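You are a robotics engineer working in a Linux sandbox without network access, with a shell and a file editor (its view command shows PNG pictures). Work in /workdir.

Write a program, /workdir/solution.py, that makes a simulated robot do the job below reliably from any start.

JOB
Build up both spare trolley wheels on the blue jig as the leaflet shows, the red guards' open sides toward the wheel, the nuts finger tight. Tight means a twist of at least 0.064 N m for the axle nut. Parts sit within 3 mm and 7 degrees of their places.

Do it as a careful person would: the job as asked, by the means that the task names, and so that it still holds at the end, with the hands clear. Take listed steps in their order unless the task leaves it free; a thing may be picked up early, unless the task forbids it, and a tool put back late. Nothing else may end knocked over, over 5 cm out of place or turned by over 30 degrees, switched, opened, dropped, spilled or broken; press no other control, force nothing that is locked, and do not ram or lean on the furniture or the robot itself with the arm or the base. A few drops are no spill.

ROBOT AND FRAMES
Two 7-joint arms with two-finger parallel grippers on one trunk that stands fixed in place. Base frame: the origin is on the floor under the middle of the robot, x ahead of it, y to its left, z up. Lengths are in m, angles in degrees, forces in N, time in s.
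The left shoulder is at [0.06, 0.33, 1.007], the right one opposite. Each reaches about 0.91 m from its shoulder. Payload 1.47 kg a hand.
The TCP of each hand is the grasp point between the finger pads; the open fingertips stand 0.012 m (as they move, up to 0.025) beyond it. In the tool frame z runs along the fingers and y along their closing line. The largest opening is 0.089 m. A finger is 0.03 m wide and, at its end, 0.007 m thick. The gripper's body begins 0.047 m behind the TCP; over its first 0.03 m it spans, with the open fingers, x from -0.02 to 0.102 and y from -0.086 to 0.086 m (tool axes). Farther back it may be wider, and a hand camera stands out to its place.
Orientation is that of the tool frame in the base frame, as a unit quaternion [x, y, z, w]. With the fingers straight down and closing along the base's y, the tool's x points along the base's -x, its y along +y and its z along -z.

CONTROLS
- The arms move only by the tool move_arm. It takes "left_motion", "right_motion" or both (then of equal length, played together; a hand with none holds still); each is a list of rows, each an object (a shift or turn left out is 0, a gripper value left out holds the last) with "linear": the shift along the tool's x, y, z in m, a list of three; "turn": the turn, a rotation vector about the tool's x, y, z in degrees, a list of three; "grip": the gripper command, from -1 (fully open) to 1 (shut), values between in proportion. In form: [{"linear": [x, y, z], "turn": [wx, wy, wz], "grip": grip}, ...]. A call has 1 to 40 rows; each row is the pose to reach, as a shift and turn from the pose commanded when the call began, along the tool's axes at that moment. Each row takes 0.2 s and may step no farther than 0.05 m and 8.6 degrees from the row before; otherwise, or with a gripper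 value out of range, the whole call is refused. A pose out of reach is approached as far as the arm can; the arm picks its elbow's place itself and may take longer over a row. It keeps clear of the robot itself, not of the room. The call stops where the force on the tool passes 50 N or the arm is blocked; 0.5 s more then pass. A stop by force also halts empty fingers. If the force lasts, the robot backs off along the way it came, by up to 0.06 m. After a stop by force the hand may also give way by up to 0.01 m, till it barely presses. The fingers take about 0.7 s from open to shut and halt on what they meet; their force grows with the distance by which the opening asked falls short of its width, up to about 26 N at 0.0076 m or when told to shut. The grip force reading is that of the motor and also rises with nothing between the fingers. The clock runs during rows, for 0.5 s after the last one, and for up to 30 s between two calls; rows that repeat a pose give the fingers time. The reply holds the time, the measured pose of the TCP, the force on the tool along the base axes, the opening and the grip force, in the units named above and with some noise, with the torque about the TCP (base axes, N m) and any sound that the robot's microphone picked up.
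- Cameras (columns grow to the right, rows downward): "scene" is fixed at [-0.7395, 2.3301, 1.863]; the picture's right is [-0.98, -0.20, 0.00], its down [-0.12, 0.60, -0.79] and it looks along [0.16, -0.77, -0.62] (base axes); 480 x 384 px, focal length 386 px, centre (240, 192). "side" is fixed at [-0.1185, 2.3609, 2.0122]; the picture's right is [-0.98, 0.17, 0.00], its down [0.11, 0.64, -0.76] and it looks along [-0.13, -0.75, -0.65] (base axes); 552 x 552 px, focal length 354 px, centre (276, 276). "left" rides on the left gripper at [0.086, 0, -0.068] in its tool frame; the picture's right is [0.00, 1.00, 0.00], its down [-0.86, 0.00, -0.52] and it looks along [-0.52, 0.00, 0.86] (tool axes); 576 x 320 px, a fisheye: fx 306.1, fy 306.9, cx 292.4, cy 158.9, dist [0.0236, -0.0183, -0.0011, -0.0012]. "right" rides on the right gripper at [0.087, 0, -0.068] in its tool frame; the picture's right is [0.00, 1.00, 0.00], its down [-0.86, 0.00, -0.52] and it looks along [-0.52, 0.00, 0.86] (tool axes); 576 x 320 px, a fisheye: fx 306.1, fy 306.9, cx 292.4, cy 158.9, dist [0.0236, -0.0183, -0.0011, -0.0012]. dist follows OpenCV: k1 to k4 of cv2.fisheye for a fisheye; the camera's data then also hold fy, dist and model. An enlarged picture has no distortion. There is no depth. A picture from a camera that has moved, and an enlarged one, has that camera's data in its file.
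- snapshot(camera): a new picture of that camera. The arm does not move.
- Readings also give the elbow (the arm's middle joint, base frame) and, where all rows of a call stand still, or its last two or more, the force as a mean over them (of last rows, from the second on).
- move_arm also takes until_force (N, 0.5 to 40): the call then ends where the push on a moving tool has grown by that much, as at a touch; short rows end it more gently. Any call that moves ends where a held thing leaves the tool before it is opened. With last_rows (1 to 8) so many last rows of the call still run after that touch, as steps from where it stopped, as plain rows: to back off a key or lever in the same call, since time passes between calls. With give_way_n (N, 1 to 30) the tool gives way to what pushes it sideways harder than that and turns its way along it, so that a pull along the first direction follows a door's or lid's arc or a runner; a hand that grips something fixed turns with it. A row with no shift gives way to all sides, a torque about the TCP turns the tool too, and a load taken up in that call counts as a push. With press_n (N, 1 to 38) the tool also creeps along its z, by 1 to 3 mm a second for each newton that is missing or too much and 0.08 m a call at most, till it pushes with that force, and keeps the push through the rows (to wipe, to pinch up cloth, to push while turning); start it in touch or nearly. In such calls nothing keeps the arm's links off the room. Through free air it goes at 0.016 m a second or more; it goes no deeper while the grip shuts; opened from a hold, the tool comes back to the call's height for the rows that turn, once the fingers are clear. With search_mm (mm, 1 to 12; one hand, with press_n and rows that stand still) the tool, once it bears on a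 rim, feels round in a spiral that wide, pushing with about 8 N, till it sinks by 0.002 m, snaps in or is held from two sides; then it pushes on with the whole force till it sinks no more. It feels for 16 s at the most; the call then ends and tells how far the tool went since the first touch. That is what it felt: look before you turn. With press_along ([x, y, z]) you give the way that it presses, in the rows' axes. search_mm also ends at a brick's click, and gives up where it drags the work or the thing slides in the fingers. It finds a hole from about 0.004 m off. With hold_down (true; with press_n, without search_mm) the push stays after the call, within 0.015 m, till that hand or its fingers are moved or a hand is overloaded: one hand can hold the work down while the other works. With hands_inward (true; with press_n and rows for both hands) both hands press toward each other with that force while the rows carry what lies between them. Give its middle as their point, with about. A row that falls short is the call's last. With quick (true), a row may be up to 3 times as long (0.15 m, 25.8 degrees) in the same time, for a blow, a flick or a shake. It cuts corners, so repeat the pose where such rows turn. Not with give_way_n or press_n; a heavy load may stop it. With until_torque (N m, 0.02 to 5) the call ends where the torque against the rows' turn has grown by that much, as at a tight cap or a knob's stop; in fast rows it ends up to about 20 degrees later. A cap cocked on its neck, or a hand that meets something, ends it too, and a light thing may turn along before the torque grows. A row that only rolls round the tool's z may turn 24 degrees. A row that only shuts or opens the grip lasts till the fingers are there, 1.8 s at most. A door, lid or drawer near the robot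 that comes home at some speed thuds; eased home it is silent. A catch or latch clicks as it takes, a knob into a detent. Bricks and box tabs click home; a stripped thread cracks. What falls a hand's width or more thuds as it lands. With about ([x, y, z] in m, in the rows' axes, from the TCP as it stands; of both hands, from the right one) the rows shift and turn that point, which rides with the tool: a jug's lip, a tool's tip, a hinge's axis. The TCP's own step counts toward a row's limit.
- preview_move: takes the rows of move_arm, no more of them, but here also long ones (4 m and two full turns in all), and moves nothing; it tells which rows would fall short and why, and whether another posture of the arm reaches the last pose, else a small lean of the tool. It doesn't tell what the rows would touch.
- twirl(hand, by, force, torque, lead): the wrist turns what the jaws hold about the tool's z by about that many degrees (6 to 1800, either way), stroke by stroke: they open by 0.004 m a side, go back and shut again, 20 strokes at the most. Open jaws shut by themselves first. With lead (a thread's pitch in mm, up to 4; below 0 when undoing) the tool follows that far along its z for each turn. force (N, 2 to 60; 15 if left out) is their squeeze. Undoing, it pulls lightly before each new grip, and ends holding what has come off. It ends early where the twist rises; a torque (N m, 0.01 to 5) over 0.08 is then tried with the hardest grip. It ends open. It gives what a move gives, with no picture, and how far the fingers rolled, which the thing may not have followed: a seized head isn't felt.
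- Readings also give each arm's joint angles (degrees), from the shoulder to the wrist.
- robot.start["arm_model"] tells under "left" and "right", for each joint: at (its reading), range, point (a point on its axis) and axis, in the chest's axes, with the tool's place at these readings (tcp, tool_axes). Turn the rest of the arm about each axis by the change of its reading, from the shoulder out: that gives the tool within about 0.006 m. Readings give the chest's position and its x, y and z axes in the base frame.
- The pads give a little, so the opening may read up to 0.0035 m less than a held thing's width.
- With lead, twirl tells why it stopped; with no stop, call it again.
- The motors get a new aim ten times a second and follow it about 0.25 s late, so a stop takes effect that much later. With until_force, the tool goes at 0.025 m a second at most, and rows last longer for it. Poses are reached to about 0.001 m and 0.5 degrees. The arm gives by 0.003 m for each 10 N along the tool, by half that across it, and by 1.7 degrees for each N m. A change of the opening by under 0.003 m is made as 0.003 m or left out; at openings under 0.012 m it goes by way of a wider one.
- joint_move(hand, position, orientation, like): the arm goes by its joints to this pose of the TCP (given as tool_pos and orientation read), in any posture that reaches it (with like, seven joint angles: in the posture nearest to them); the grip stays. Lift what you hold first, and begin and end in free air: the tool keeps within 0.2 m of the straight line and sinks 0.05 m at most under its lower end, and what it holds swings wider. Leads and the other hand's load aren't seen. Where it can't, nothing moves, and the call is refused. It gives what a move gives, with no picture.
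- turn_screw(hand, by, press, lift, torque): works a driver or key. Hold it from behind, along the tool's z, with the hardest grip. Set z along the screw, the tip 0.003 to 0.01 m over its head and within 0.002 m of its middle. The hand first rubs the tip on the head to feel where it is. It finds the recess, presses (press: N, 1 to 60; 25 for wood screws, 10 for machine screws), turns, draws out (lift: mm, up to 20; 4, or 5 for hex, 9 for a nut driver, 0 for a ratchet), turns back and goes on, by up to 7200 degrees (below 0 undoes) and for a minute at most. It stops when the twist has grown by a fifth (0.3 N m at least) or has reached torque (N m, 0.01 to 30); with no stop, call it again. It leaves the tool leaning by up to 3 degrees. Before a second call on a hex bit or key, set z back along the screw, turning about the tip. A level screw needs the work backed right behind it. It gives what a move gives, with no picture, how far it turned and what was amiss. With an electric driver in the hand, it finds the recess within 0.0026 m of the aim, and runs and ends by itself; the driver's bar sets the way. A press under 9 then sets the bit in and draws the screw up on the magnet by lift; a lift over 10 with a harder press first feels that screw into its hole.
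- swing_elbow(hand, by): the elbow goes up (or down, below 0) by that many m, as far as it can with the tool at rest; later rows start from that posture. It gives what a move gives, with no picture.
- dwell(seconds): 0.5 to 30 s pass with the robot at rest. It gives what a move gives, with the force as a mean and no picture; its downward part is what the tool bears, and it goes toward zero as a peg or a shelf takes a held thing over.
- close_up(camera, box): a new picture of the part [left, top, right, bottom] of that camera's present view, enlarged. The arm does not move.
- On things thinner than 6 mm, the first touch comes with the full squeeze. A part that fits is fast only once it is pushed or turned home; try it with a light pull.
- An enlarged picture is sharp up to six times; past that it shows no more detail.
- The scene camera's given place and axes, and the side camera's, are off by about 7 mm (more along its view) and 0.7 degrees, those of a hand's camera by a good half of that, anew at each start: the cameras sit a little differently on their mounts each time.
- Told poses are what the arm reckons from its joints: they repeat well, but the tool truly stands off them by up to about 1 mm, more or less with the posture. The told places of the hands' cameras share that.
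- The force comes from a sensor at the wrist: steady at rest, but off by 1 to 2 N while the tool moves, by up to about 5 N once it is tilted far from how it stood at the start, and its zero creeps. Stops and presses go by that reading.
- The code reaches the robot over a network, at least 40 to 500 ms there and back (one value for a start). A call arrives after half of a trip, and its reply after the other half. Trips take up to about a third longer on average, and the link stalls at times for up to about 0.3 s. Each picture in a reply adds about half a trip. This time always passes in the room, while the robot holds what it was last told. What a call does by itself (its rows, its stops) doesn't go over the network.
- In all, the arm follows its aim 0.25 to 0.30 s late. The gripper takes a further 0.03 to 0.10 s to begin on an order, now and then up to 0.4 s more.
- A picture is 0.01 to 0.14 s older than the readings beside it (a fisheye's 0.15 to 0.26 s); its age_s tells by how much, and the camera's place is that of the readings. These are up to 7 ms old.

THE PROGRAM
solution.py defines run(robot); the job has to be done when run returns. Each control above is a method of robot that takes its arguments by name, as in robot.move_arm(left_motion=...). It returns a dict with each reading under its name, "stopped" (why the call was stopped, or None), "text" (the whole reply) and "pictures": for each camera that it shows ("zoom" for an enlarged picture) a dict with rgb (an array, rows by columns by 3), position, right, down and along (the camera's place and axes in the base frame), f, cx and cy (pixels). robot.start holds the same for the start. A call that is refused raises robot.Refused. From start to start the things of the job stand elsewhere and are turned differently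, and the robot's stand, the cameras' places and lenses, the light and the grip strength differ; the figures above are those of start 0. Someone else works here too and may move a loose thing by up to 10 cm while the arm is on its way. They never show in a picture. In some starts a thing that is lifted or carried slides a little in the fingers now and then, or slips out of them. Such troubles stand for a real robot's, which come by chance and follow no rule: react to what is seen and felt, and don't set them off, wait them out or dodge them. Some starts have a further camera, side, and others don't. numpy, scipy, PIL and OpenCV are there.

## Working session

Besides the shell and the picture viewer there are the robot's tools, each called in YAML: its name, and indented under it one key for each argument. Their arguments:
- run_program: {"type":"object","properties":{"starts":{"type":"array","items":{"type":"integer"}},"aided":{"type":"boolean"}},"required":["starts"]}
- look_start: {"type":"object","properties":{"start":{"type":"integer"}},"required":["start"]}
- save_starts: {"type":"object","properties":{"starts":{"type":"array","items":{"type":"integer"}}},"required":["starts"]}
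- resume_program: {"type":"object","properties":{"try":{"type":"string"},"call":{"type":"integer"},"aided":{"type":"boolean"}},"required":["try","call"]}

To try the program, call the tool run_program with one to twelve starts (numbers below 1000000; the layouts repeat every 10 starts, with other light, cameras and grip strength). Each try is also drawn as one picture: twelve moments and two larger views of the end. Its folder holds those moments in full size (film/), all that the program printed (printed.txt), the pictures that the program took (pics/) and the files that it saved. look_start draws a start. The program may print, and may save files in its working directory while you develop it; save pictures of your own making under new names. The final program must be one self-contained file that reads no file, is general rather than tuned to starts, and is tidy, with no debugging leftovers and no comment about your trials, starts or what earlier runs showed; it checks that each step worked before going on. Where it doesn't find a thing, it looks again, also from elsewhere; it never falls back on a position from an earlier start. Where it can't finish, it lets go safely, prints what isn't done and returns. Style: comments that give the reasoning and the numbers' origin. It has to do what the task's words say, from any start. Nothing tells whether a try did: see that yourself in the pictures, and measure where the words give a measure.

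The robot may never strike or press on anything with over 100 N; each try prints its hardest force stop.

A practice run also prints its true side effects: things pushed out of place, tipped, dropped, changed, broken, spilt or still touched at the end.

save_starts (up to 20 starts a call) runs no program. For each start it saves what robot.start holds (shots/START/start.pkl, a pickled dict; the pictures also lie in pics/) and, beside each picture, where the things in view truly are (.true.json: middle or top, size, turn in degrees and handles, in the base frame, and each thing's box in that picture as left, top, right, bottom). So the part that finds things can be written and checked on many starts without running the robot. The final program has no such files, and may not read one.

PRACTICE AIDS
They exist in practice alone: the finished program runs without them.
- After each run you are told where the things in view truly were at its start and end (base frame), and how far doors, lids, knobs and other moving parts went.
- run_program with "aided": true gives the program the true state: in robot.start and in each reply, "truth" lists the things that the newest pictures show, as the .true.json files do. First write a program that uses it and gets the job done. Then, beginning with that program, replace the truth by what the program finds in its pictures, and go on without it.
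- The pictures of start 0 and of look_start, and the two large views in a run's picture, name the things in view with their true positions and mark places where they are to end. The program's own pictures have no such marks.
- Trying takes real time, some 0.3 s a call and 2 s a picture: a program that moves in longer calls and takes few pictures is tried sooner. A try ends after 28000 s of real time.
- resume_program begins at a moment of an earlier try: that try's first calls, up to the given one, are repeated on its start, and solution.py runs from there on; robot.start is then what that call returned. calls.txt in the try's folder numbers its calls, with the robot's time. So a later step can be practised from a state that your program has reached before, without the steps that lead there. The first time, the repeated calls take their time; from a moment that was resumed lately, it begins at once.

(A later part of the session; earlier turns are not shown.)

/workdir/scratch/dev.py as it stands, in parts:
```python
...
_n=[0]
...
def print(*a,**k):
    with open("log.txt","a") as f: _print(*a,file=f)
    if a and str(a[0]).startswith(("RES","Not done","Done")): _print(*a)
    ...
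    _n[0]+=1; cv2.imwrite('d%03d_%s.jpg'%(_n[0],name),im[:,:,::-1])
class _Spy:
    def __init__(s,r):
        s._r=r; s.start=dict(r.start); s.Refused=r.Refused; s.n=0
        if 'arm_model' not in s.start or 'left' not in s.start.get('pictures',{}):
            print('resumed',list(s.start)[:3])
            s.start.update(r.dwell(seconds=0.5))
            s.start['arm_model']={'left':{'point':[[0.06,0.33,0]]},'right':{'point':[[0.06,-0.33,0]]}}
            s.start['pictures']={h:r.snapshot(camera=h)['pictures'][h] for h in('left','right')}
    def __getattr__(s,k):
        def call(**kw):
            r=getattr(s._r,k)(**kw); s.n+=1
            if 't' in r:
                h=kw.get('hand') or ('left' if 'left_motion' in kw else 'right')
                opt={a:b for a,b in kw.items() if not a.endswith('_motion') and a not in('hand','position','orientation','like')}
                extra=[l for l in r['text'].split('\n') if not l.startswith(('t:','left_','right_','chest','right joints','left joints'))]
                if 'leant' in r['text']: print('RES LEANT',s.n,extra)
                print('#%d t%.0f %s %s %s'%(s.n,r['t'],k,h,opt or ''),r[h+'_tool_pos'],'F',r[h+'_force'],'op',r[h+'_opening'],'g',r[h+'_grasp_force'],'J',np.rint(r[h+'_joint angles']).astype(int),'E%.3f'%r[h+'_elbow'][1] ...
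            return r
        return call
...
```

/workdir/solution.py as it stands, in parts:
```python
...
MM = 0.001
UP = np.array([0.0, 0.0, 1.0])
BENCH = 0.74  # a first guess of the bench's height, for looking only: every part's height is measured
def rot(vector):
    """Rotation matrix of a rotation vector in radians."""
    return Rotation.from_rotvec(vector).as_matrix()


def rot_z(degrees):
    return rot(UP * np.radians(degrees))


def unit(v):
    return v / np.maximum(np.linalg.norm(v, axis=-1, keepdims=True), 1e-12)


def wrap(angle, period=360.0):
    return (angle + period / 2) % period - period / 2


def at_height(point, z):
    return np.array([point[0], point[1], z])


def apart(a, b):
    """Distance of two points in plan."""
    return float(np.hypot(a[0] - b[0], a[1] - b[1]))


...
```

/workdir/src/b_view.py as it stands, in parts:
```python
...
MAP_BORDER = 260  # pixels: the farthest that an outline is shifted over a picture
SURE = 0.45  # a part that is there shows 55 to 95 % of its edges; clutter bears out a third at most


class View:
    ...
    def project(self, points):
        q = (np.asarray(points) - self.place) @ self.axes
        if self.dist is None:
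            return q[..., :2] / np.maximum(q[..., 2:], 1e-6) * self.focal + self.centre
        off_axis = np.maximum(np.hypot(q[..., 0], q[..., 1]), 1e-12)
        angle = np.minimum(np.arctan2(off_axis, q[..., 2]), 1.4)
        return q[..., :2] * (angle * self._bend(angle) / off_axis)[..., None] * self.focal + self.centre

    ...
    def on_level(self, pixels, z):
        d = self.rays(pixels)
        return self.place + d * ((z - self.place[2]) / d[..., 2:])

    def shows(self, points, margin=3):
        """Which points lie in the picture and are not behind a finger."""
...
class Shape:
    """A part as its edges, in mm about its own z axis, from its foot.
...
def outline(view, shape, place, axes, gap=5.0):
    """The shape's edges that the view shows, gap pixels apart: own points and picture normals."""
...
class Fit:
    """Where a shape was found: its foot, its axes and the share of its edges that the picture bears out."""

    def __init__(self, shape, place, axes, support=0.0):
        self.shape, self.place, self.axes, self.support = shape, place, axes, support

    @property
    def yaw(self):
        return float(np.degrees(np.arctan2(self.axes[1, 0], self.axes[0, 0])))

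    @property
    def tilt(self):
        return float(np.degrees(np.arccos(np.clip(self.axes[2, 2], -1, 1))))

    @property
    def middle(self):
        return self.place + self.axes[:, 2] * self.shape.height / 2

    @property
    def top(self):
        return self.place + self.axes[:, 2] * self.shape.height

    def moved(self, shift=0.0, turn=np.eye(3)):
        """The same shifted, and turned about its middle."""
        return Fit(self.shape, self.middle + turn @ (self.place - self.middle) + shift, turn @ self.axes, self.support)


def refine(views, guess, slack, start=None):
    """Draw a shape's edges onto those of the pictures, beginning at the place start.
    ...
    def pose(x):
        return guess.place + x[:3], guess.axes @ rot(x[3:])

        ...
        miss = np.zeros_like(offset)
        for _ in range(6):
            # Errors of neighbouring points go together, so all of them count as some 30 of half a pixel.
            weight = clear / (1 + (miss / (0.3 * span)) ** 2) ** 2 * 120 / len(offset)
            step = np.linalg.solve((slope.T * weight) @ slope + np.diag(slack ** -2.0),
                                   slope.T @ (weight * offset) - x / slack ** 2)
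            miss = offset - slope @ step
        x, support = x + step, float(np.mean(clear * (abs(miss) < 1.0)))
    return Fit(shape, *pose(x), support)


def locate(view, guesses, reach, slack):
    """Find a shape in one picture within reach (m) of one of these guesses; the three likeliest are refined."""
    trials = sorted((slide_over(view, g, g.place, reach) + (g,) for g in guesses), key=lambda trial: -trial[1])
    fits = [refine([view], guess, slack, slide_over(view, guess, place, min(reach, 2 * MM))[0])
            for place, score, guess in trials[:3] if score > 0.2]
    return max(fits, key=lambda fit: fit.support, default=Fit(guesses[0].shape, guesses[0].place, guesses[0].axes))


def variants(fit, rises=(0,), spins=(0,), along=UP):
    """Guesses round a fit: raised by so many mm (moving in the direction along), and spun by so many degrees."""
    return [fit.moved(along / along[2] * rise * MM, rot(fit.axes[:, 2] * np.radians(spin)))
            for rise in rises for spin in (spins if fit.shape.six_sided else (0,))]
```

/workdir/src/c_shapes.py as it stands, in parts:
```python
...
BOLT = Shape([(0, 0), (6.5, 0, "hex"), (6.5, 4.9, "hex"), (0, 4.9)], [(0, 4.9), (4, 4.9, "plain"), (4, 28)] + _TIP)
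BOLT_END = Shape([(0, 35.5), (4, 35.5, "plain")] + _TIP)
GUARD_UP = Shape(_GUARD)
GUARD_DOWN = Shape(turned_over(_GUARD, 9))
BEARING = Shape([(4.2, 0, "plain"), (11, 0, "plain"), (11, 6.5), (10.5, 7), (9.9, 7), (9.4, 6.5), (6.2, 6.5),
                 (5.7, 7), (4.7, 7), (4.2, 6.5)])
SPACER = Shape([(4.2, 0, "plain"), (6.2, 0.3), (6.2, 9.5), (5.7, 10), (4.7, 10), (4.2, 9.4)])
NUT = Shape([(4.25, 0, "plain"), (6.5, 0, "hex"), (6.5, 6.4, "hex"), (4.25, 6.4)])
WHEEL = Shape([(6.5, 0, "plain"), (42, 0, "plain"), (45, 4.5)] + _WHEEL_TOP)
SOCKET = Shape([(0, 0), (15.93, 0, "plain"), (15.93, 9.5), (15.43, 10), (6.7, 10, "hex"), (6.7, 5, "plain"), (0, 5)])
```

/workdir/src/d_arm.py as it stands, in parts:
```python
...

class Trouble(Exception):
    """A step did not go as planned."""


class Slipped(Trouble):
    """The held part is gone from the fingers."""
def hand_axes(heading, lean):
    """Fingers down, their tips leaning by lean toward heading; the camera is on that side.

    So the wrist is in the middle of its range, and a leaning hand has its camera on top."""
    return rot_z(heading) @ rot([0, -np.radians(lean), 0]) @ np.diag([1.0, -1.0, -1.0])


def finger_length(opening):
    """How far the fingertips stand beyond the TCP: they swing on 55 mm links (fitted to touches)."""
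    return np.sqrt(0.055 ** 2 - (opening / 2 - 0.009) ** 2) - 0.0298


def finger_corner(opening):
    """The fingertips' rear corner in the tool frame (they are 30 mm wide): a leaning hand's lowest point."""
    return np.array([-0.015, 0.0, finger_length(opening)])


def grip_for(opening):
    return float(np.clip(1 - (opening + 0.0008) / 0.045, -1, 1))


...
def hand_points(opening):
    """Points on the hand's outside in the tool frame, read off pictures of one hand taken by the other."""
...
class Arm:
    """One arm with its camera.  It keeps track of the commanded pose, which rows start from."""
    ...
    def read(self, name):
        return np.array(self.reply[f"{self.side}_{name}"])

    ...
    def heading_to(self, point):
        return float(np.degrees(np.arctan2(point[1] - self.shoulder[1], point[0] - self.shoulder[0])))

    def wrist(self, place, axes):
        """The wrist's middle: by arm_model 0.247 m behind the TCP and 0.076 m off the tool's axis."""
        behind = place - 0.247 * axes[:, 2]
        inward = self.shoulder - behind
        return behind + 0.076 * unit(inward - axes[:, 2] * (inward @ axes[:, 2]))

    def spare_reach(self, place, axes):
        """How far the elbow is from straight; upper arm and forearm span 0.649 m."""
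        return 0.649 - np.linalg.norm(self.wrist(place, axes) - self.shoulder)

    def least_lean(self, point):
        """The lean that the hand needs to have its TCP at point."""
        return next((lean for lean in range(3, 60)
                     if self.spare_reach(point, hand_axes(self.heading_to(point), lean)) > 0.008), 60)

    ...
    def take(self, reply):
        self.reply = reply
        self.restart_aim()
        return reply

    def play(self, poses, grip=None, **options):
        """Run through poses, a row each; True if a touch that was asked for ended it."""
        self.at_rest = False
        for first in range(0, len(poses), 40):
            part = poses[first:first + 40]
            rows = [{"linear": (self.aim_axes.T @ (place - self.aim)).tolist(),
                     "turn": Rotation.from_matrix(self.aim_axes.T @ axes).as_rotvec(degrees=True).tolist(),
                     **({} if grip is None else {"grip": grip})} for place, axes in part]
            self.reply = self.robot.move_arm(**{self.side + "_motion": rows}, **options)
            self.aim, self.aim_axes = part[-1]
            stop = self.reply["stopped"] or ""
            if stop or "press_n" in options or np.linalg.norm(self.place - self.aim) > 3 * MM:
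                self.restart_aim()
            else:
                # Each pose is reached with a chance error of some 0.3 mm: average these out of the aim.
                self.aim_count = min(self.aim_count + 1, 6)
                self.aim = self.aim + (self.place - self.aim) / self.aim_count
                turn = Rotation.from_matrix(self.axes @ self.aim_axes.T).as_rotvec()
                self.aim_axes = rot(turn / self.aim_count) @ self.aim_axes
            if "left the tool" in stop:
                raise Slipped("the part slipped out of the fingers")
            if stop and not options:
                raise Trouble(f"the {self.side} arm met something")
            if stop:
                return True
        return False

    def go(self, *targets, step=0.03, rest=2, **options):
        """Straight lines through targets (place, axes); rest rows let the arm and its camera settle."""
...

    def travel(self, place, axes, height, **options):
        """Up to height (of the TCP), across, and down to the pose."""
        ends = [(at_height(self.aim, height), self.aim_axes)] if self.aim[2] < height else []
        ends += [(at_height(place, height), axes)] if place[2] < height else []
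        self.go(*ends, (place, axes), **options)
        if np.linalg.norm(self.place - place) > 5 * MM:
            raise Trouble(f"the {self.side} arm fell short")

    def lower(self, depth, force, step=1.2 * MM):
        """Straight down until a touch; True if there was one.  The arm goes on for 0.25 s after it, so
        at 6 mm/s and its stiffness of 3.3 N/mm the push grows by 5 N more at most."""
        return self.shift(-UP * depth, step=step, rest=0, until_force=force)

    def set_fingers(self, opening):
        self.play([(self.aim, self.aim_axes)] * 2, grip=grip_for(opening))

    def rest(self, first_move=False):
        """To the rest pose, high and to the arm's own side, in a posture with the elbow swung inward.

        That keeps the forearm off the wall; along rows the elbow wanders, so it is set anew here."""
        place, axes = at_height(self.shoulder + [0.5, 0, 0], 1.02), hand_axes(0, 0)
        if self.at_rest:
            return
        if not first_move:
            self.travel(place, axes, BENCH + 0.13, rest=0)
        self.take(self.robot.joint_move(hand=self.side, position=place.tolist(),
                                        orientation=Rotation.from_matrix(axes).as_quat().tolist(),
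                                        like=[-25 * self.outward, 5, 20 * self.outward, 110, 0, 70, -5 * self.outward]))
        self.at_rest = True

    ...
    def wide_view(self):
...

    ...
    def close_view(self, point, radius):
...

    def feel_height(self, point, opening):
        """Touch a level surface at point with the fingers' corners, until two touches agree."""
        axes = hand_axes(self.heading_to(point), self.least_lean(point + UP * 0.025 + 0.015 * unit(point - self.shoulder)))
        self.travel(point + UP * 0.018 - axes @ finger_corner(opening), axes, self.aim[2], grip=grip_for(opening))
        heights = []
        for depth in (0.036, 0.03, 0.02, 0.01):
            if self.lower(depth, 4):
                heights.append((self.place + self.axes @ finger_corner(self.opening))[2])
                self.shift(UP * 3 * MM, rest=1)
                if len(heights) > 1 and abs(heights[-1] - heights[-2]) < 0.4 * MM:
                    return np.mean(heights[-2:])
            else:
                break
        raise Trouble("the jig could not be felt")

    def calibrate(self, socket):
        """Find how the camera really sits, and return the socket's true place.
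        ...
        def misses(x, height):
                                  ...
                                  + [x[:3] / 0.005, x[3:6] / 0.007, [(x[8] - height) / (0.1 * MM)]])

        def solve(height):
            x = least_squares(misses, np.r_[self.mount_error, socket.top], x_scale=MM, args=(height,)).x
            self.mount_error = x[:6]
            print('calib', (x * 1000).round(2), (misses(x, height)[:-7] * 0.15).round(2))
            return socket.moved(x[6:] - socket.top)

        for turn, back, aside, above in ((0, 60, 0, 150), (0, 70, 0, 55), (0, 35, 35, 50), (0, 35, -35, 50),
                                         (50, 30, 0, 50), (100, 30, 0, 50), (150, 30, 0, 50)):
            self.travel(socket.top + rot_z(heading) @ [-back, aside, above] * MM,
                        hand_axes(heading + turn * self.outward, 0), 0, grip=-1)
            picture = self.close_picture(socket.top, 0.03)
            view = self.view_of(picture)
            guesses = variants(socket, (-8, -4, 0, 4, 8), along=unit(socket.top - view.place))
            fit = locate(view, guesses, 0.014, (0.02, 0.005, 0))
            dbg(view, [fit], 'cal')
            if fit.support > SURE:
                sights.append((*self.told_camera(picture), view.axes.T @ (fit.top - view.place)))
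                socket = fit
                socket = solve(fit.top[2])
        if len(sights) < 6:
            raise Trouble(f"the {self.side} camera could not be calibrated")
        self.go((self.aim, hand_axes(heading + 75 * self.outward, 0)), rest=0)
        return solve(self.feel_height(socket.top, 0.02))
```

```bash
cd /workdir && cat > build.sh <<'EOF'
#!/bin/bash
# ./build.sh -> final; ./build.sh dev -> with logging; ./build.sh scratch/xN.py -> experiment.  Lines ending in "# DEV" are dropped from the final.
cd /workdir
if [ "$1" = dev ]; then cat src/*.py scratch/dev.py > solution.py
elif [ -n "$1" ]; then cat src/*.py $1 scratch/dev.py > solution.py
else cat src/*.py | grep -v '# DEV$' > solution.py; fi
python3 -m py_compile solution.py
EOF
python3 - <<'EOF'
s=open('src/d_arm.py').read()
s=s.replace("""            print('calib', (x * 1000).round(2), (misses(x, height)[:-7] * 0.15).round(2))
""","""            print('calib', (x * 1000).round(2), (misses(x, height)[:-7] * 0.15).round(2)) if len(sights) > 5 else 0  # DEV
""")
s=s.replace("""            dbg(view, [fit], 'cal')
            if fit.support > SURE:""","""            dbg(view, [fit], 'cal')  # DEV
            if fit.support > LIKELY:""")
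s=s.replace("((0, 60, 0, 150), (0, 70, 0, 55), (0, 35, 35, 50), (0, 35, -35, 50),","((0, 40, 0, 140), (0, 55, 0, 55), (0, 35, 35, 50), (0, 35, -35, 50),")
s=s.replace("""            guesses = variants(socket, (-8, -4, 0, 4, 8), along=unit(socket.top - view.place))
            fit = locate(view, guesses, 0.014, (0.02, 0.005, 0))
""","""            rises = range(-6, 7, 2) if sights else range(-18, 19, 3)
            fit = locate(view, variants(socket, rises, along=socket.top - view.place), 0.016, (0.02, 0.02, 0))
""")
s=s.replace("""                socket = fit
                socket = solve(fit.top[2])
        if len(sights) < 6:""","""                socket = solve(fit.top[2])
        if len(sights) < 5:""")
s=s.replace("""            self.travel(socket.top + rot_z(heading) @ [-back, aside, above] * MM,
                        hand_axes(heading + turn * self.outward, 0), 0, grip=-1)""","""            self.go((socket.top + rot_z(heading) @ [-back, aside, above] * MM,
                     hand_axes(heading + turn * self.outward, 0)), grip=-1)""")
s=s.replace("""        self.travel(point + UP * 0.018 - axes @ finger_corner(opening), axes, self.aim[2], grip=grip_for(opening))
        heights = []
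        for depth in (0.036, 0.03, 0.02, 0.01):
            if self.lower(depth, 4):
                heights.append((self.place + self.axes @ finger_corner(self.opening))[2])
                self.shift(UP * 3 * MM, rest=1)
                if len(heights) > 1 and abs(heights[-1] - heights[-2]) < 0.4 * MM:
                    return np.mean(heights[-2:])
            else:
                break
""","""        self.go((point + UP * 0.02 - axes @ finger_corner(opening), axes), grip=grip_for(opening))
        heights = []
        while len(heights) < 5 and self.lower(0.042, 4):
            heights.append((self.place + self.axes @ finger_corner(self.opening))[2])
            self.shift(UP * 3 * MM, rest=1)
            if len(heights) > 1 and abs(heights[-1] - heights[-2]) < 0.4 * MM:
                return np.mean(heights[-2:])
""")
s=s.replace('''    def travel(self, place, axes, height, **options):
        """Up to height (of the TCP), across, and down to the pose."""''','''    def travel(self, place, axes, height=CRUISE, **options):
        """Up to height (of the TCP), across, and down to the pose."""''')
s=s.replace("self.travel(place, axes, BENCH + 0.13, rest=0)","self.travel(place, axes, rest=0)")
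s=s.replace('''class Trouble(Exception):''','''CRUISE = BENCH + 0.11  # with the TCP this high the fingers pass 20 mm over a bolt in the jig


class Trouble(Exception):''')
open('src/d_arm.py','w').write(s)

s=open('src/b_view.py').read()
s=s.replace('''SURE = 0.45  # a part that is there shows 55 to 95 % of its edges; clutter bears out a third at most
''','''SURE, LIKELY = 0.45, 0.35  # a part that is there shows 50 to 95 % of its edges; clutter bears out some 30 %
''')
s=s.replace('''    """Where a shape was found: its foot, its axes and the share of its edges that the picture bears out."""

    def __init__(self, shape, place, axes, support=0.0):
        self.shape, self.place, self.axes, self.support = shape, place, axes, support
''','''    """Where a shape is: its foot and its axes, and the share and number of its edge points that were seen."""

    def __init__(self, shape, place, axes=np.eye(3), support=0.0, evidence=0.0):
        self.shape, self.place, self.axes, self.support, self.evidence = shape, place, axes, support, evidence
''')
s=s.replace('''        return Fit(self.shape, self.middle + turn @ (self.place - self.middle) + shift, turn @ self.axes, self.support)
''','''        return self.out_of(self.middle - turn @ self.middle + shift, turn)

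    def out_of(self, place, axes):
        """From the frame with this place and axes to the base frame."""
        return Fit(self.shape, place + axes @ self.place, axes @ self.axes, self.support, self.evidence)

    def into(self, place, axes):
        return self.out_of(-axes.T @ place, axes.T)
''')
s=s.replace("    return Fit(shape, *pose(x), support)\n","    return Fit(shape, *pose(x), support, support * len(offset))\n")
open('src/b_view.py','w').write(s)
EOF
cat > src/e_plan.py <<'EOF'

# ---------------------------------------------------------------- the bench

WALL_GAP = 0.04  # from the bench's right edge to the wall beside it (felt with the hand)
CELL = 0.04  # the search tries each shape once in each such square; an enlarged picture holds 3 by 3 of them
LEVELS = (0, 9, 18)  # mm over the bench: parts stand on it, on the boards or on their pegs


class Plan:
    """A wide picture redrawn as a map of the bench, 1 mm to the pixel; rows run along x, columns along y."""

    def __init__(self, view):
        self.corner = at_height(view.place - [0.2, 0.36, 0], BENCH)
        self.points = self.corner + np.moveaxis(np.mgrid[:480, :720, :1][..., 0], 0, -1) * MM
        seen = view.shows(self.points)
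        uv = view.project(self.points).astype(np.float32)
        tone = np.log(cv2.GaussianBlur(cv2.remap(view.rgb, uv, None, cv2.INTER_LINEAR), (0, 0), 1.3) + 8.0)
        # The top is the bluest large thing in view, whatever the colour cast.  In these logarithms grey
        # lies 0.45 below it and the boards' wood 1.3.
        blueness = tone[..., 2] - tone[..., 0]
        blueness -= np.percentile(blueness[seen & (self.points[..., 0] > 0.52)], 80)
        wood = seen & (blueness < -0.9) & (tone[..., 0] - tone[..., 1] < 0.6)
        labels, _ = ndimage.label(ndimage.binary_opening(seen & (blueness > -0.17), iterations=2))
        self.blue = labels == np.argmax([0, *np.bincount(labels.ravel())[1:]])
        self.top = self.blue | ndimage.binary_opening(wood, iterations=5)
        self.near_top = ndimage.distance_transform_edt(~self.top) * MM < CELL

    def right_edge(self):
        """The y at which the top ends on the right; fingers hide that edge in some rows."""
        return self.corner[1] + np.percentile(self.top.argmax(1)[self.top.any(1)], 25) * MM

    def on_bench(self, point):
        """False for the floor, the next bench and the leaflet with its pictures of parts."""
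        return self.near_top[tuple(np.clip(((point - self.corner) / MM).astype(int)[:2], 0, (479, 719)))]

    def free_spots(self):
        """Bare places, with their distance to the nearest thing or edge."""
        room = ndimage.distance_transform_edt(np.pad(self.blue, 1))[1:-1, 1:-1] * MM
        return [(p, r) for p, r in zip(self.points[::15, ::15].reshape(-1, 3), room[::15, ::15].ravel()) if r > 0.03]


class Bench:
    """The two arms, and what they have seen of the bench."""

    def __init__(self, robot):
        self.left, self.right = self.arms = Arm(robot, "left"), Arm(robot, "right")
        self.loose = []  # parts still to be fitted
        self.fixed = []  # sockets, fitted parts and emptied pegs
        self.free = {}  # bare places, as seen from each lookout
        self.wall = -np.inf

    def make_way_for(self, arm):
        for other in self.arms:
            if other is not arm:
                other.rest()
        return arm

    def found(self, shape):
        return sorted((part for part in self.loose if part.shape is shape), key=lambda part: -part.support)

    def note(self, fit, view):
        """Keep a find, unless a thing with more edges to show for it lies on the same line of sight.

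        A bearing's inner ring, for one, passes for a spacer."""
        def in_line(thing):
            return np.linalg.norm(np.cross(unit(fit.middle - view.place), thing.middle - fit.middle)) < 0.015

        rivals = list(filter(in_line, self.loose))
        if not any(map(in_line, self.fixed)) and all(fit.evidence > rival.evidence for rival in rivals):
            self.loose = [part for part in self.loose if part not in rivals] + [fit]
            dbg(view, [fit], 'find', False)  # DEV

    def scan(self, view, cell, shapes):
        ray = unit(cell - view.place)
        for shape in shapes:
            guess = Fit(shape, view.on_level(view.project(cell), BENCH + shape.height / 2) - UP * shape.height / 2)
            levels = LEVELS if shape.radius > 0.01 else LEVELS[1:2]  # a small part looks the same at all of them
            fit = locate(view, variants(guess, levels, range(0, 60, 15), ray), 0.6 * CELL, (0.03, 0.004, 0))
            if fit.support > SURE:
                self.note(fit, view)

    def sweep(self, shapes, near, shift=0.0):
        """Look the bench over for these shapes, beginning round the point near; yields after each picture.

        From 0.36 m up, each lookout has two rows of three tiles in the part of the picture that the fingers
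        leave clear.  With a shift, all is seen from elsewhere and under other glints."""
        def squares(middle, size, rows):
            return sorted((middle + size * np.array([x, y, 0]) for x in rows for y in (-1, 0, 1)),
                          key=lambda square: apart(square, near))

        shift = np.array([0.4, 1, 0]) * shift
        blocks = [(np.array([x, y, BENCH + 0.015]) + shift, np.array([eye, max(y, -0.32), BENCH + 0.36]) + shift, lean)
                  for x, eye, lean in ((0.61, 0.64, 17), (0.85, 0.77, 31)) for y in (-0.42, -0.06, 0.3)]
        for middle, eye, lean in sorted(blocks, key=lambda block: apart(block[0], near)):
            arm, axes = self.make_way_for(self.left if eye[1] > 0.1 else self.right), hand_axes(0, lean)
            arm.travel(eye - axes @ arm.mount[0], axes, step=0.04, grip=-1)
            plan = Plan(arm.wide_view())
            self.free[round(eye[0], 1), round(eye[1], 1)] = plan.free_spots()
            if eye[1] < -0.2:
                self.wall = plan.right_edge() - WALL_GAP
                print('wall', self.wall)  # DEV
            for tile in squares(middle, 3 * CELL, (-0.5, 0.5)):
                cells = list(filter(plan.on_bench, squares(tile, CELL, (-1, 0, 1))))
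                if cells:
                    view = arm.close_view(tile, 2 * CELL)
                    for cell in cells:
                        self.scan(view, cell, shapes)
                    yield

    def search(self, shapes, near, enough):
        """Sweep until enough() holds, from other lookouts if need be."""
        return enough() or any(enough() for shift in (0.0, 0.05) for _ in self.sweep(shapes, near, shift))

    def clears(self, arm, place, axes, opening, spare=()):
        """Whether the hand at this pose, and on its way down there, keeps off the wall and off other things.

        The forearm's end reaches 0.086 m round the wrist's middle (felt on the wall)."""
        points = hand_points(opening) @ axes.T + place
        if min(points[:, 1].min(), arm.wrist(place, axes)[1] - 0.086) < self.wall + 0.008:
            return False
        for thing in self.loose + self.fixed:
            if all(apart(thing.middle, spot) > 0.008 for spot in spare):
                low = points[points[:, 2] < max(thing.top[2], thing.place[2]) + 0.003]
                if (np.linalg.norm(low[:, :2] - thing.middle[:2], axis=1) < thing.shape.radius + 0.004).any():
                    return False
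        return True

    def free_spot(self, radius, near):
        """A bare place for a part of this radius; the jig is blue too, so it is told by its sockets."""
        spots = [spot for spot, room in itertools.chain(*self.free.values()) if room > radius + 0.025
                 and all(apart(spot, thing.place) > radius + (0.095 if thing.shape is SOCKET else thing.shape.radius + 0.025)
                         for thing in self.loose + self.fixed)]
        if not spots:
            raise Trouble("there is no free place on the bench")
        return min(spots, key=lambda spot: apart(spot, near))
EOF
cat >> src/c_shapes.py <<'EOF'
PEG = Shape([(0, 0), (4, 0), (4, 10), (0, 10)])
PARTS = WHEEL, GUARD_UP, GUARD_DOWN, BEARING, BOLT, SPACER, NUT
EOF
cat > src/g_job.py <<'EOF'

# ---------------------------------------------------------------- the job

# The leaflet's steps.  Lengths: the width that is gripped, how far below the part's top, the seat of its foot over
# the bolt's foot, and the level (of the stack so far) that the fingertips must stay above.
Step = collections.namedtuple("Step", "name shape width depth seat floor")
STEPS = [Step(name, shape, *np.array(lengths) * MM) for name, shape, *lengths in (
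    ("bolt", BOLT, 8, 19, 0, 5),
    ("lower guard", GUARD_UP, 51.5, 7.5, 5, 0),
    ("lower bearing", BEARING, 22, 5, 8, 14),
    ("spacer", SPACER, 12.4, 7.5, 15, 15),
    ("wheel", WHEEL, 29, 6.5, 8, 0),  # by its hub: the tyre is wider than the jaws open
    ("upper bearing", BEARING, 22, 4.5, 25, 32),
    ("upper guard", GUARD_DOWN, 51.5, 7, 26, 32),
    ("nut", NUT, 13, 4.5, 35, 35))]
SOCKET_DEPTH = 0.005
PLAY = 0.009  # the fingers pass a part with half of this to spare on each side
DIP = 1.5 * MM  # a leaning finger's corner goes this much lower than the point that it grips with
TWIST = 0.1  # N m: half as much again as the 0.064 that the job asks for
THREAD = 1.25  # mm, the pitch of M8

Grasp = collections.namedtuple("Grasp", "arm axes end_axes")


def grip_place(step, foot, axes):
    """Where the TCP is when a hand with these axes grips the part that stands at foot."""
    point = finger_corner(step.width)
    point[0] = min(0.0, point[0] + DIP / max(axes[2, 0], 1e-3))
    return foot + UP * (step.shape.height - step.depth) - axes @ point


def forward(axes):
    """The level direction from the hand's fingers to its camera."""
    return unit(np.cross(UP, axes[:, 1]))


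class Job(Bench):
    def __init__(self, robot):
        super().__init__(robot)
        self.robot = robot
        self.sockets = []
        self.held = None  # the part in the hand: arm, step, and its pose in the tool frame
        self.last_seen = {}  # where to begin the search for a shape

    # -- getting to know the bench

    def prepare(self):
        for arm in self.arms:
            arm.rest(first_move=True)
        middle = np.array([0.62, -0.06, BENCH])

        def pair():
            """The jig's sockets stand 0.13 m apart; a wheel's hub alone may pass for one."""
            return next((sorted(two, key=lambda socket: -socket.place[1])
                         for two in itertools.combinations(self.found(SOCKET), 2)
                         if abs(apart(two[0].place, two[1].place) - 0.13) < 0.012), None)

        if not self.search([SOCKET], middle, pair):
            raise Trouble("the jig was not found")
        self.sockets = [self.make_way_for(arm).calibrate(socket) for arm, socket in zip(self.arms, pair())]
        self.loose, self.fixed = [], list(self.sockets)
        for _ in self.sweep(PARTS, np.array([0.6, -0.5, BENCH])):
            pass
        for part in self.loose: print('   loose', NAMES[part.shape], (part.place * 1000).round(), round(part.support, 2))  # DEV

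    # -- planning

    def plan(self, step, part, goal, yaw=None, on_thread=False):
        """The most upright grasp that can both take the part and put its foot at goal, turned to yaw if given."""
        turns = range(-60, 61, 5)
        for lean, arm, turn in sorted(itertools.product(range(1, 5) if on_thread else range(0, 54, 2), self.arms, turns),
                                      key=lambda way: way[0] + 0.1 * abs(way[2])):
            heading, end_heading = arm.heading_to(part.place) + turn, arm.heading_to(goal)
            if step.shape is NUT:  # by its flats
                heading += wrap(part.yaw + 30 - heading, 60)
            if yaw is not None:
                end_heading += wrap(heading + yaw - part.yaw - end_heading, 60)
            # A nut is turned about the tool's axis; one degree of lean gives the reach to the farther socket.
            grasp = Grasp(arm, hand_axes(heading, lean), hand_axes(end_heading, 1 if on_thread else lean))
            poses = [(grip_place(step, foot, axes), axes) for foot, axes in zip((part.place, goal), grasp[1:])]
            if all(arm.spare_reach(*pose) > (0.002 if on_thread else 0.01)
                   and self.clears(arm, *pose, step.width + PLAY, spare=(part.middle, goal)) for pose in poses):
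                print('   plan', arm.side, 'heading %.0f end %.0f lean %d' % (heading, end_heading, lean))  # DEV
                return grasp
        return None

    # -- handling

    def inspect(self, step, part, grasp):
        """Bring the open hand over the part, and measure it from two places on the way."""
        arm, axes, size = grasp.arm, grasp.axes, max(step.shape.radius, step.shape.height / 2)
        arm.travel(grip_place(step, part.place, axes) + UP * (step.depth + 0.04) - 0.035 * forward(axes), axes,
                   grip=grip_for(step.width + PLAY))
        first = arm.close_view(part.middle, size + 0.016)
        guesses = variants(part, range(-9, 16, 3), (-10, 0, 10), part.middle - first.place)
        part = locate(first, guesses, 0.014, (0.02, 0.004, 0))
        dbg(first, [part], 'first')  # DEV
        if part.support < LIKELY:
            return None
        arm.go((grip_place(step, part.place, axes) + UP * (step.depth + 0.012), axes))
        second = arm.close_view(part.middle, size + 0.008)
        again = locate(second, variants(part, range(-4, 5, 2), along=part.middle - first.place), 0.003, (0.005, 0.004, 0))
        dbg(second, [again], 'second')  # DEV
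        if again.support < LIKELY:
            return None
        part = refine([first, second], again, (0.003, 0.003, 0))
        dbg(second, [part], 'both', False)  # DEV
        return part

    def pick(self, step, part, grasp):
        arm, axes = grasp.arm, grasp.axes
        self.make_way_for(arm).rest()
        self.loose.remove(part)
        self.last_seen[step.shape] = part.place
        part = self.inspect(step, part, grasp)
        if part is None:
            raise Trouble("it is no longer where it was seen")
        place = grip_place(step, part.place, axes)
        arm.go((place + UP * (step.depth + 0.004), axes), rest=0)
        arm.go((place, axes), step=2.5 * MM, rest=0, until_force=6)
        if arm.place[2] > place[2] + 2 * MM:
            raise Trouble("the fingers met something on their way down")
        arm.play([(arm.aim, arm.aim_axes)] * 3, grip=1)
        if not -0.0035 < arm.opening - step.width < 0.0025:
            raise Trouble("the fingers did not close on it")
        held = part.into(arm.place, arm.axes)
        print('   grip', (held.place * 1000).round(2))  # DEV
        self.held = arm, step, held.moved(np.array([0, -held.middle[1], 0]))
        if part.place[2] > BENCH + 0.011:
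            self.fixed.append(Fit(PEG, part.place))
        if arm.shift(UP * 0.014, step=0.005, rest=0, until_force=15):
            raise Trouble("it does not come off")

    def in_hand(self):
        """Look at the held part, which may have slid, and return its pose in the tool frame."""
        arm, step, held = self.held
        if arm.opening < step.width - 0.0035:
            raise Slipped("the part slipped out of the fingers")
        guess = held.out_of(arm.place, arm.axes)
        view = arm.close_view(guess.middle, max(step.shape.radius, step.shape.height / 2) + 0.01)
        fit = locate(view, [guess], 0.003, (0.002, 0.0007, 2))
        dbg(view, [fit], 'held')  # DEV
        if fit.support < SURE:
            tilted = [guess.moved(turn=rot(arm.axes[:, 1] * np.radians(tilt))) for tilt in range(-30, 31, 6)]
            guesses = [g for t in tilted for g in variants(t, (-6, -3, 0, 3))]
            fit = max(fit, locate(view, guesses, 0.01, (0.005, 0.002, 4)), key=lambda f: f.support)
            dbg(view, [fit], 'held_wide')  # DEV
        if fit.support > LIKELY:
            print('   slid', ((fit.middle - guess.middle) @ arm.axes * 1000).round(2), Rotation.from_matrix(arm.axes.T @ fit.axes @ guess.axes.T @ arm.axes).as_rotvec(degrees=True).round(1))  # DEV
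            self.held = arm, step, fit.into(arm.place, arm.axes)
        return self.held[2]

    def carry(self, foot, axes, **options):
        """Take the held part's foot to this place, at 0.1 m/s and just clear of the bolts in the jig."""
        arm, _, held = self.held
        level = self.sockets[0].top[2] - SOCKET_DEPTH + BOLT.height + 0.008
        arm.travel(foot - axes @ held.place, axes, level - (axes @ held.place)[2], step=0.02, **options)

    def let_go(self):
        arm, step, _ = self.held
        self.held = None
        arm.set_fingers(step.width + PLAY)

    def put_down(self, spot, axes):
        arm, step, held = self.held
        self.carry(spot + UP * 0.022, axes, rest=0)
        arm.lower(0.028, 4)
        self.loose.append(held.out_of(arm.place, arm.axes))
        self.let_go()
        arm.go((at_height(arm.aim, CRUISE), arm.aim_axes), rest=0)

    def find_axis(self, arm, step, socket):
        """The place of the bolt's foot, and the socket's turn, as this arm sees them from where it is."""
        foot = socket.top - UP * SOCKET_DEPTH
        guess = socket if step.shape is BOLT else Fit(BOLT_END, foot)
        view = arm.close_view(guess.top, guess.shape.radius + 0.006)
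        fit = locate(view, [guess], 0.004, (0.004, 0.0003, 0))
        dbg(view, [fit], 'axis')  # DEV
        if fit.support < LIKELY:
            raise Trouble("its place on the jig can't be seen")
        return at_height(fit.place, foot[2]), fit.yaw

    def square_up(self, axes, yaw):
        """The axes nearest to these in which the held part stands upright, and a bolt's head matches the socket."""
        _, step, held = self.held
        part = held.out_of(0.0, axes)
        if part.tilt > 2 and step.shape is not NUT:
            axes = rot(unit(np.cross(part.axes[:, 2], UP)) * np.radians(part.tilt)) @ axes
        return rot_z(wrap(yaw - held.out_of(0.0, axes).yaw, 60)) @ axes if step.shape is BOLT else axes

    def offer(self, socket, axes):
        """Bring the held part onto its place as far as the fingers can go along; True if it went."""
        arm, step, _ = self.held
        foot = socket.top - UP * SOCKET_DEPTH
        # 57 mm short of the bolt, the camera looks almost straight down on it, past the part.
        self.carry(foot + UP * (BOLT.height + 0.008) - max(0.057, step.shape.radius + 0.025) * forward(axes), axes)
        foot, yaw = self.find_axis(arm, step, socket)
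        held = self.in_hand()
        axes = self.square_up(axes, yaw)
        mouth = SOCKET_DEPTH if step.shape is BOLT else BOLT.height
        self.carry(foot + UP * (mouth + 0.004), axes, rest=1)

        def height():
            return (arm.place + arm.axes @ held.place - foot)[2]

        print('   off', ((arm.place + arm.axes @ held.place - foot) * 1000).round(2))  # DEV
        below = min(height() - ((arm.place + arm.axes @ (finger_corner(step.width) * [x, 0, 1]) - foot)[2]) for x in (1,))
        end = max(step.seat, step.floor + 0.7 * MM + below)
        if step.shape is NUT:
            return arm.lower(height() - (mouth - 0.004), 3, 0.7 * MM)
        for force in (6, 12):
            if height() > end + 1.2 * MM:
                arm.lower(height() - end, force)
                print('   off', ((arm.place + arm.axes @ held.place - foot) * 1000).round(2), 'end', round(end * 1000, 1))  # DEV
        if height() > max(end + 1.5 * MM, mouth - 0.004):
            arm.play([(arm.aim, arm.aim_axes)] * 2, press_n=8, search_mm=3, press_along=(-UP @ arm.aim_axes).tolist())
            print('RES search', step.name, ((arm.place + arm.axes @ held.place - foot) * 1000).round(2))  # DEV
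        return height() < max(end + 1.5 * MM, mouth - 0.004)

    def tighten(self, arm):
        """Run the nut down until the twist rises to TWIST; seven mm of thread take 2000 degrees."""
        for _ in range(4):
            reply = arm.take(self.robot.twirl(hand=arm.side, by=1800, force=15, torque=TWIST, lead=THREAD))
            print('   twirl', reply['text'].split(chr(10))[-3:])  # DEV
            if "torque asked for" in reply["text"]:
                return True
        return False

    def proud_by(self, arm, step, socket):
        """How far the part stands over its seat, from two places; None if it isn't on the bolt."""
        foot, axes = socket.top - UP * SOCKET_DEPTH, hand_axes(arm.heading_to(socket.place), arm.least_lean(socket.top))
        guess, views, fits = Fit(step.shape, foot + UP * step.seat, socket.axes), [], []
        if step.shape is BOLT:  # its head is sunk out of sight
            guess = Fit(BOLT_END, foot)
        arm.go((at_height(arm.aim, max(arm.aim[2], CRUISE)), arm.aim_axes), rest=0)
        for back in (0.0, 0.057):
            arm.go((at_height(foot, CRUISE) - back * forward(axes), axes), grip=-1)
            views.append(arm.close_view(guess.top, guess.shape.radius + 0.012))
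            fits.append(locate(views[-1], variants(guess, (0, 2, 4, 7, 10), range(0, 60, 10)), 0.0015, (0.001, 0.002, 1)))
            dbg(views[-1], fits[-1:], 'seat')  # DEV
        fit = refine(views, fits[0], (0.001, 0.002, 2))
        dbg(views[0], [fit], 'seat_both', False)  # DEV
        print('RES' if abs(fit.place[2] - guess.place[2]) > 0.001 or fit.support < SURE else '  ', 'seat', step.name, ((fit.place - guess.place) * 1000).round(2), round(fit.support, 2))  # DEV
        return (fit.place - guess.place)[2] if fit.support > LIKELY else None

    def press(self, step, socket):
        """Push a part that hangs on the bolt home, with a finger on either side of the bolt."""
        arm, foot = self.make_way_for(self.right), socket.top - UP * SOCKET_DEPTH
        axes = hand_axes(arm.heading_to(foot), 1)
        arm.travel(foot + UP * (BOLT.height + 0.004 + finger_length(0.011)), axes, grip=grip_for(0.011))
        arm.lower(BOLT.height + 0.006 - step.seat - min(step.shape.height, 0.003 if step.shape is GUARD_UP else 1), 12)
        return arm

    def seated(self, arm, step, socket):
        proud = self.proud_by(arm, step, socket)
        if proud is not None and proud > 1.2 * MM and step.shape not in (BOLT, NUT):
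            proud = self.proud_by(self.press(step, socket), step, socket)
        return proud is not None and proud < 2 * MM

    def fetch(self, step, socket):
        """Get a part for this step into a hand that can fit it; returns the hand's axes for that."""
        near = self.last_seen.get(step.shape, socket.place)
        if not self.search(PARTS, near, lambda: self.found(step.shape)):
            raise Trouble("it was not found")
        part, goal = self.found(step.shape)[0], socket.top + UP * (step.seat - SOCKET_DEPTH)
        grasp = self.plan(step, part, goal, socket.yaw if step.shape is BOLT else None, step.shape is NUT)
        if grasp:
            self.pick(step, part, grasp)
            return grasp.end_axes
        # No one grasp will do: bring the part to a handier place first.
        spot = self.free_spot(step.shape.radius, np.array([0.58, -0.15, BENCH]))
        grasp = self.plan(step, part, spot)
        if not grasp:
            self.loose.remove(part)
            raise Trouble("it can't be reached")
        self.pick(step, part, grasp)
        self.put_down(spot, grasp.end_axes)
        raise Trouble("it had to be gripped anew")

    def fit_part(self, step, socket):
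        axes = self.fetch(step, socket)
        arm = self.held[0]
        if not any(self.offer(socket, axes) for _ in range(3)):
            raise Trouble("it does not go on")
        if step.shape is NUT:
            self.held = None
            if not self.tighten(arm):
                raise Trouble("it does not get tight")
        else:
            self.let_go()
        if not self.seated(arm, step, socket):
            raise Trouble("it is not in its place")

    def recover(self, trouble):
        """Empty the hand, so that the step can begin anew."""
        if self.held:
            arm, step, held = self.held
            self.last_seen[step.shape] = arm.place
            if isinstance(trouble, Slipped):
                self.let_go()
            else:
                self.put_down(self.free_spot(step.shape.radius, np.array([0.58, -0.15, BENCH])), arm.aim_axes)

    def build(self):
        for step, (side, socket) in itertools.product(STEPS, zip(("left", "right"), self.sockets)):
            for attempt in range(5):
                print('STEP', step.name, side)  # DEV
                try:
                    self.fit_part(step, socket)
                    break
                except Trouble as trouble:
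                    print('RES trouble', step.name, side, trouble, self.robot.n)  # DEV
                    self.recover(trouble)
            else:
                raise Trouble(f"the {side} {step.name}")
            self.fixed.append(Fit(step.shape, socket.top + UP * (step.seat - SOCKET_DEPTH)))


def run(robot):
    job = Job(robot)
    try:
        job.prepare()
        job.build()
        print("Done")
    except Trouble as trouble:
        print(f"Not done: {trouble}")
    job.make_way_for(None)
EOF
python3 - <<'EOF'
s=open('/workdir/scratch/dev.py').read()
i=s.index('def dbg'); j=s.index('class _Spy')
s=s[:i]+'''NAMES={v:k for k,v in list(globals().items()) if isinstance(v,Shape)}
def dbg(view,items,name,save=True):
    im=view.rgb.copy()
    for f,col in zip(items,[(0,255,0),(255,0,255),(0,255,255),(255,255,0)]*5):
        print('   fit',name,NAMES[f.shape],(f.place*1000).round(2),'yaw %.1f tilt %.1f sup %.2f'%(f.yaw,f.tilt,f.support),'d%03d'%(_n[0]+1) if save else '')
        if not save: continue
        p,n=outline(view,f.shape,f.place,f.axes,6)
        for u,w in np.rint(view.project(p@f.axes.T+f.place)).astype(int): im[w:w+2,u:u+2]=col
    if save: _n[0]+=1; cv2.imwrite('d%03d_%s.jpg'%(_n[0],name),im[:,:,::-1])
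'''+s[j:]
s=s.replace("""            r=getattr(s._r,k)(**kw); s.n+=1
""","""            r=getattr(s._r,k)(**kw); s.n+=1
            for t in r.get('truth') or []:
                c=np.array(t['centre']); key=(t['name'],tuple(c.round(3)),round(t.get('tilt',0)))
                if key not in s.seen: s.seen.add(key); print('      truth',key[0],c,'tilt',key[2],'yaw',t.get('yaw'))
""").replace("s.n=0\n","s.n=0; s.seen=set()\n")
open('/workdir/scratch/dev.py','w').write(s)
EOF
./build.sh dev && echo ok
```

```text
ok
```

run_program:
  starts: [40,49]

```text
start 40: the program ran to its end; ended at 1563 s after 846 calls; force stops 0; side effects: none; picture: runs/016_start40/film.png
truly, at the start (base frame, m): axle bolt middle [0.605, -0.129, 0.761], turned -22.0 degrees; thread guard middle [0.595, 0.256, 0.762], turned 13.0 degrees; thread guard middle [0.679, 0.276, 0.756], turned 13.0 degrees; ball bearing middle [0.628, -0.225, 0.761], turned 10.0 degrees; ball bearing middle [0.637, -0.28, 0.761], turned 10.0 degrees; brass spacer middle [0.685, -0.215, 0.763], turned 10.0 degrees; spare wheel middle [0.81, 0.03, 0.752], turned -119.0 degrees; axle bolt middle [0.562, -0.358, 0.761], turned -72.0 degrees; thread guard middle [0.615, 0.172, 0.762], turned 13.0 degrees; thread guard middle [0.699, 0.192, 0.756], turned 13.0 degrees; ball bearing middle [0.647, -0.335, 0.761], turned 10.0 degrees; ball bearing middle [0.657, -0.39, 0.761], turned 10.0 degrees; brass spacer middle [0.695, -0.27, 0.763], turned 10.0 degrees; spare wheel middle [0.904, 0.173, 0.752], turned -93.0 degrees; axle nut middle [0.704, -0.325, 0.761], turned 10.0 degrees; axle nut middle [0.714, -0.38, 0.761], turned 10.0 degrees
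truly, at the end (base frame, m): axle bolt middle [0.685, 0.03, 0.781], turned -34.0 degrees; thread guard middle [0.685, 0.03, 0.769], turned -9.0 degrees; thread guard middle [0.685, 0.03, 0.79], turned -14.0 degrees; spare wheel middle [0.686, 0.03, 0.78], turned -127.0 degrees; axle bolt middle [0.685, -0.1, 0.781], turned -30.0 degrees; thread guard middle [0.686, -0.1, 0.769], turned -8.0 degrees; thread guard middle [0.685, -0.1, 0.79], turned -10.0 degrees; spare wheel middle [0.686, -0.1, 0.78], turned -117.0 degrees; axle nut middle [0.704, -0.325, 0.761], turned 10.0 degrees; axle nut middle [0.685, 0.03, 0.799], turned -124.0 degrees; guard board middle [0.647, 0.224, 0.752], turned -77.0 degrees; axle parts board middle [0.699, -0.298, 0.751], turned -80.0 degrees; pink box inner wall middle [0.675, 0.472, 0.741], turned to 0.0 degrees (shut 90.0, open 0.0); pink box left front ear middle [0.564, 0.526, 0.741], turned to -0.0 degrees (shut 90.0, open 0.0); pink box wall top middle [0.675, 0.499, 0.741], turned to -0.0 degrees (shut 90.0, open 0.0); pink box front wall middle [0.675, 0.527, 0.741], turned to -0.0 degrees (shut 90.0, open 0.0)
truly, parts that move: pink box inner wall turns from 90 (shut) to 0 (open) degrees: 0 at the start, 0 to 0 on the way, 0 at the end; pink box wall top turns from 90 (shut) to 0 (open) degrees: -0 at the start, -0 to -0 on the way, -0 at the end; pink box left front ear turns from 90 (shut) to 0 (open) degrees: -0 at the start, -0 to -0 on the way, -0 at the end; pink box front wall turns from 90 (shut) to 0 (open) degrees: -0 at the start, -0 to -0 on the way, -0 at the end; pink box right front ear turns from 90 (shut) to 0 (open) degrees: -0 at the start, -0 to -0 on the way, -0 at the end
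RES seat bolt [ 0.25 -0.35  1.33] 0.59
RES search bolt [ 1.03  0.27 -1.72]
RES seat bolt [0.57 0.32 1.09] 0.54
RES seat lower bearing [0.46 0.5  0.86] 0.44
RES seat spacer [ 1.22 -0.07 -0.39] 0.35
RES seat wheel [-0.48 -0.94  1.6 ] 0.73
RES seat upper bearing [0.51 0.22 2.49] 0.63
RES seat upper bearing [ 0.81 -0.03  1.31] 0.5
RES seat upper guard [-1.07 -0.5   2.22] 0.63
RES seat nut [1.91 0.43 2.12] 0.57
RES trouble nut left it is not in its place 446
RES trouble nut left it was not found 544
RES trouble nut left it was not found 644
RES trouble nut left it was not found 744
RES trouble nut left it was not found 844
Not done: the left nut

start 49: the program ran to its end; ended at 1678 s after 746 calls; force stops 0; side effects: none; picture: runs/016_start49/film.png
truly, at the start (base frame, m): axle bolt middle [0.593, -0.227, 0.761], turned -105.0 degrees; thread guard middle [0.585, 0.176, 0.762], turned 16.0 degrees; thread guard middle [0.668, 0.2, 0.756], turned 16.0 degrees; ball bearing middle [0.612, -0.353, 0.761], turned 0.0 degrees; ball bearing middle [0.613, -0.409, 0.761], turned 0.0 degrees; brass spacer middle [0.67, -0.353, 0.763], turned 0.0 degrees; spare wheel middle [0.849, -0.001, 0.752], turned -95.0 degrees; axle bolt middle [0.703, -0.515, 0.771], turned 45.0 degrees; thread guard middle [0.609, 0.094, 0.762], turned 16.0 degrees; thread guard middle [0.692, 0.118, 0.756], turned 16.0 degrees; ball bearing middle [0.613, -0.465, 0.761], turned 0.0 degrees; ball bearing middle [0.614, -0.521, 0.761], turned 0.0 degrees; brass spacer middle [0.671, -0.409, 0.763], turned 0.0 degrees; spare wheel middle [0.896, 0.143, 0.752], turned 34.0 degrees; axle nut middle [0.671, -0.465, 0.761], turned 0.0 degrees; axle nut middle [0.672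, -0.521, 0.761], turned 0.0 degrees
truly, at the end (base frame, m): thread guard middle [0.685, -0.2, 0.769], turned -15.0 degrees; thread guard middle [0.685, -0.07, 0.79], turned -21.0 degrees; spare wheel middle [0.685, -0.07, 0.78], turned -112.0 degrees; axle bolt middle [0.685, -0.2, 0.781], turned 90.0 degrees; thread guard middle [0.685, -0.07, 0.769], turned -4.0 degrees; thread guard middle [0.685, -0.2, 0.79], turned -7.0 degrees; spare wheel middle [0.685, -0.199, 0.78], turned 6.0 degrees; axle nut middle [0.684, -0.07, 0.805], turned 60.0 degrees; axle nut middle [0.685, -0.07, 0.799], turned -132.0 degrees; pink box left front ear middle [0.564, 0.426, 0.741], turned to -0.0 degrees (shut 90.0, open 0.0); pink box inner wall middle [0.675, 0.372, 0.741], turned to 0.0 degrees (shut 90.0, open 0.0); pink box wall top middle [0.675, 0.399, 0.741], turned to -0.0 degrees (shut 90.0, open 0.0); axle parts board middle [0.671, -0.437, 0.751], turned -90.0 degrees; pink box front wall middle [0.675, 0.427, 0.741], turned to -0.0 degrees (shut 90.0, open 0.0); guard board middle [0.639, 0.147, 0.752], turned -74.0 degrees; pink box left side middle [0.564, 0.533, 0.741], turned to 0.0 degrees (shut 90.0, open 0.0)
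truly, parts that move: pink box left front ear turns from 90 (shut) to 0 (open) degrees: -0 at the start, -0 to -0 on the way, -0 at the end; pink box inner wall turns from 90 (shut) to 0 (open) degrees: 0 at the start, 0 to 0 on the way, 0 at the end; pink box wall top turns from 90 (shut) to 0 (open) degrees: -0 at the start, -0 to -0 on the way, -0 at the end; pink box front wall turns from 90 (shut) to 0 (open) degrees: -0 at the start, -0 to -0 on the way, -0 at the end; pink box right front ear turns from 90 (shut) to 0 (open) degrees: -0 at the start, -0 to -0 on the way, -0 at the end; pink box left side turns from 90 (shut) to 0 (open) degrees: 0 at the start, 0 to 0 on the way, 0 at the end; pink box right side turns from 90 (shut) to 0 (open) degrees: 0 at the start, 0 to 0 on the way, 0 at the end
RES seat bolt [-0.02  0.11  0.82] 0.4
RES seat lower guard [ 0.   -0.13  1.14] 0.73
RES seat lower bearing [0.05 0.39 1.48] 0.45
RES seat lower bearing [-0.18  0.12  1.73] 0.43
RES seat spacer [0.07 0.22 1.54] 0.48
RES seat spacer [-0.25 -0.54  0.89] 0.39
RES seat upper bearing [ 0.12 -0.28  1.53] 0.65
RES seat upper bearing [ 0.38 -0.03  1.74] 0.65
RES seat upper bearing [-0.26  0.22  5.78] 0.67
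RES seat upper bearing [-0.19  0.56  1.03] 0.65
RES seat nut [-0.25  0.22  2.06] 0.58
RES trouble nut left it is not in its place 442
RES trouble nut left it does not get tight 461
RES trouble nut left it was not found 554
RES trouble nut left it was not found 649
RES trouble nut left it was not found 744
Not done: the left nut
```

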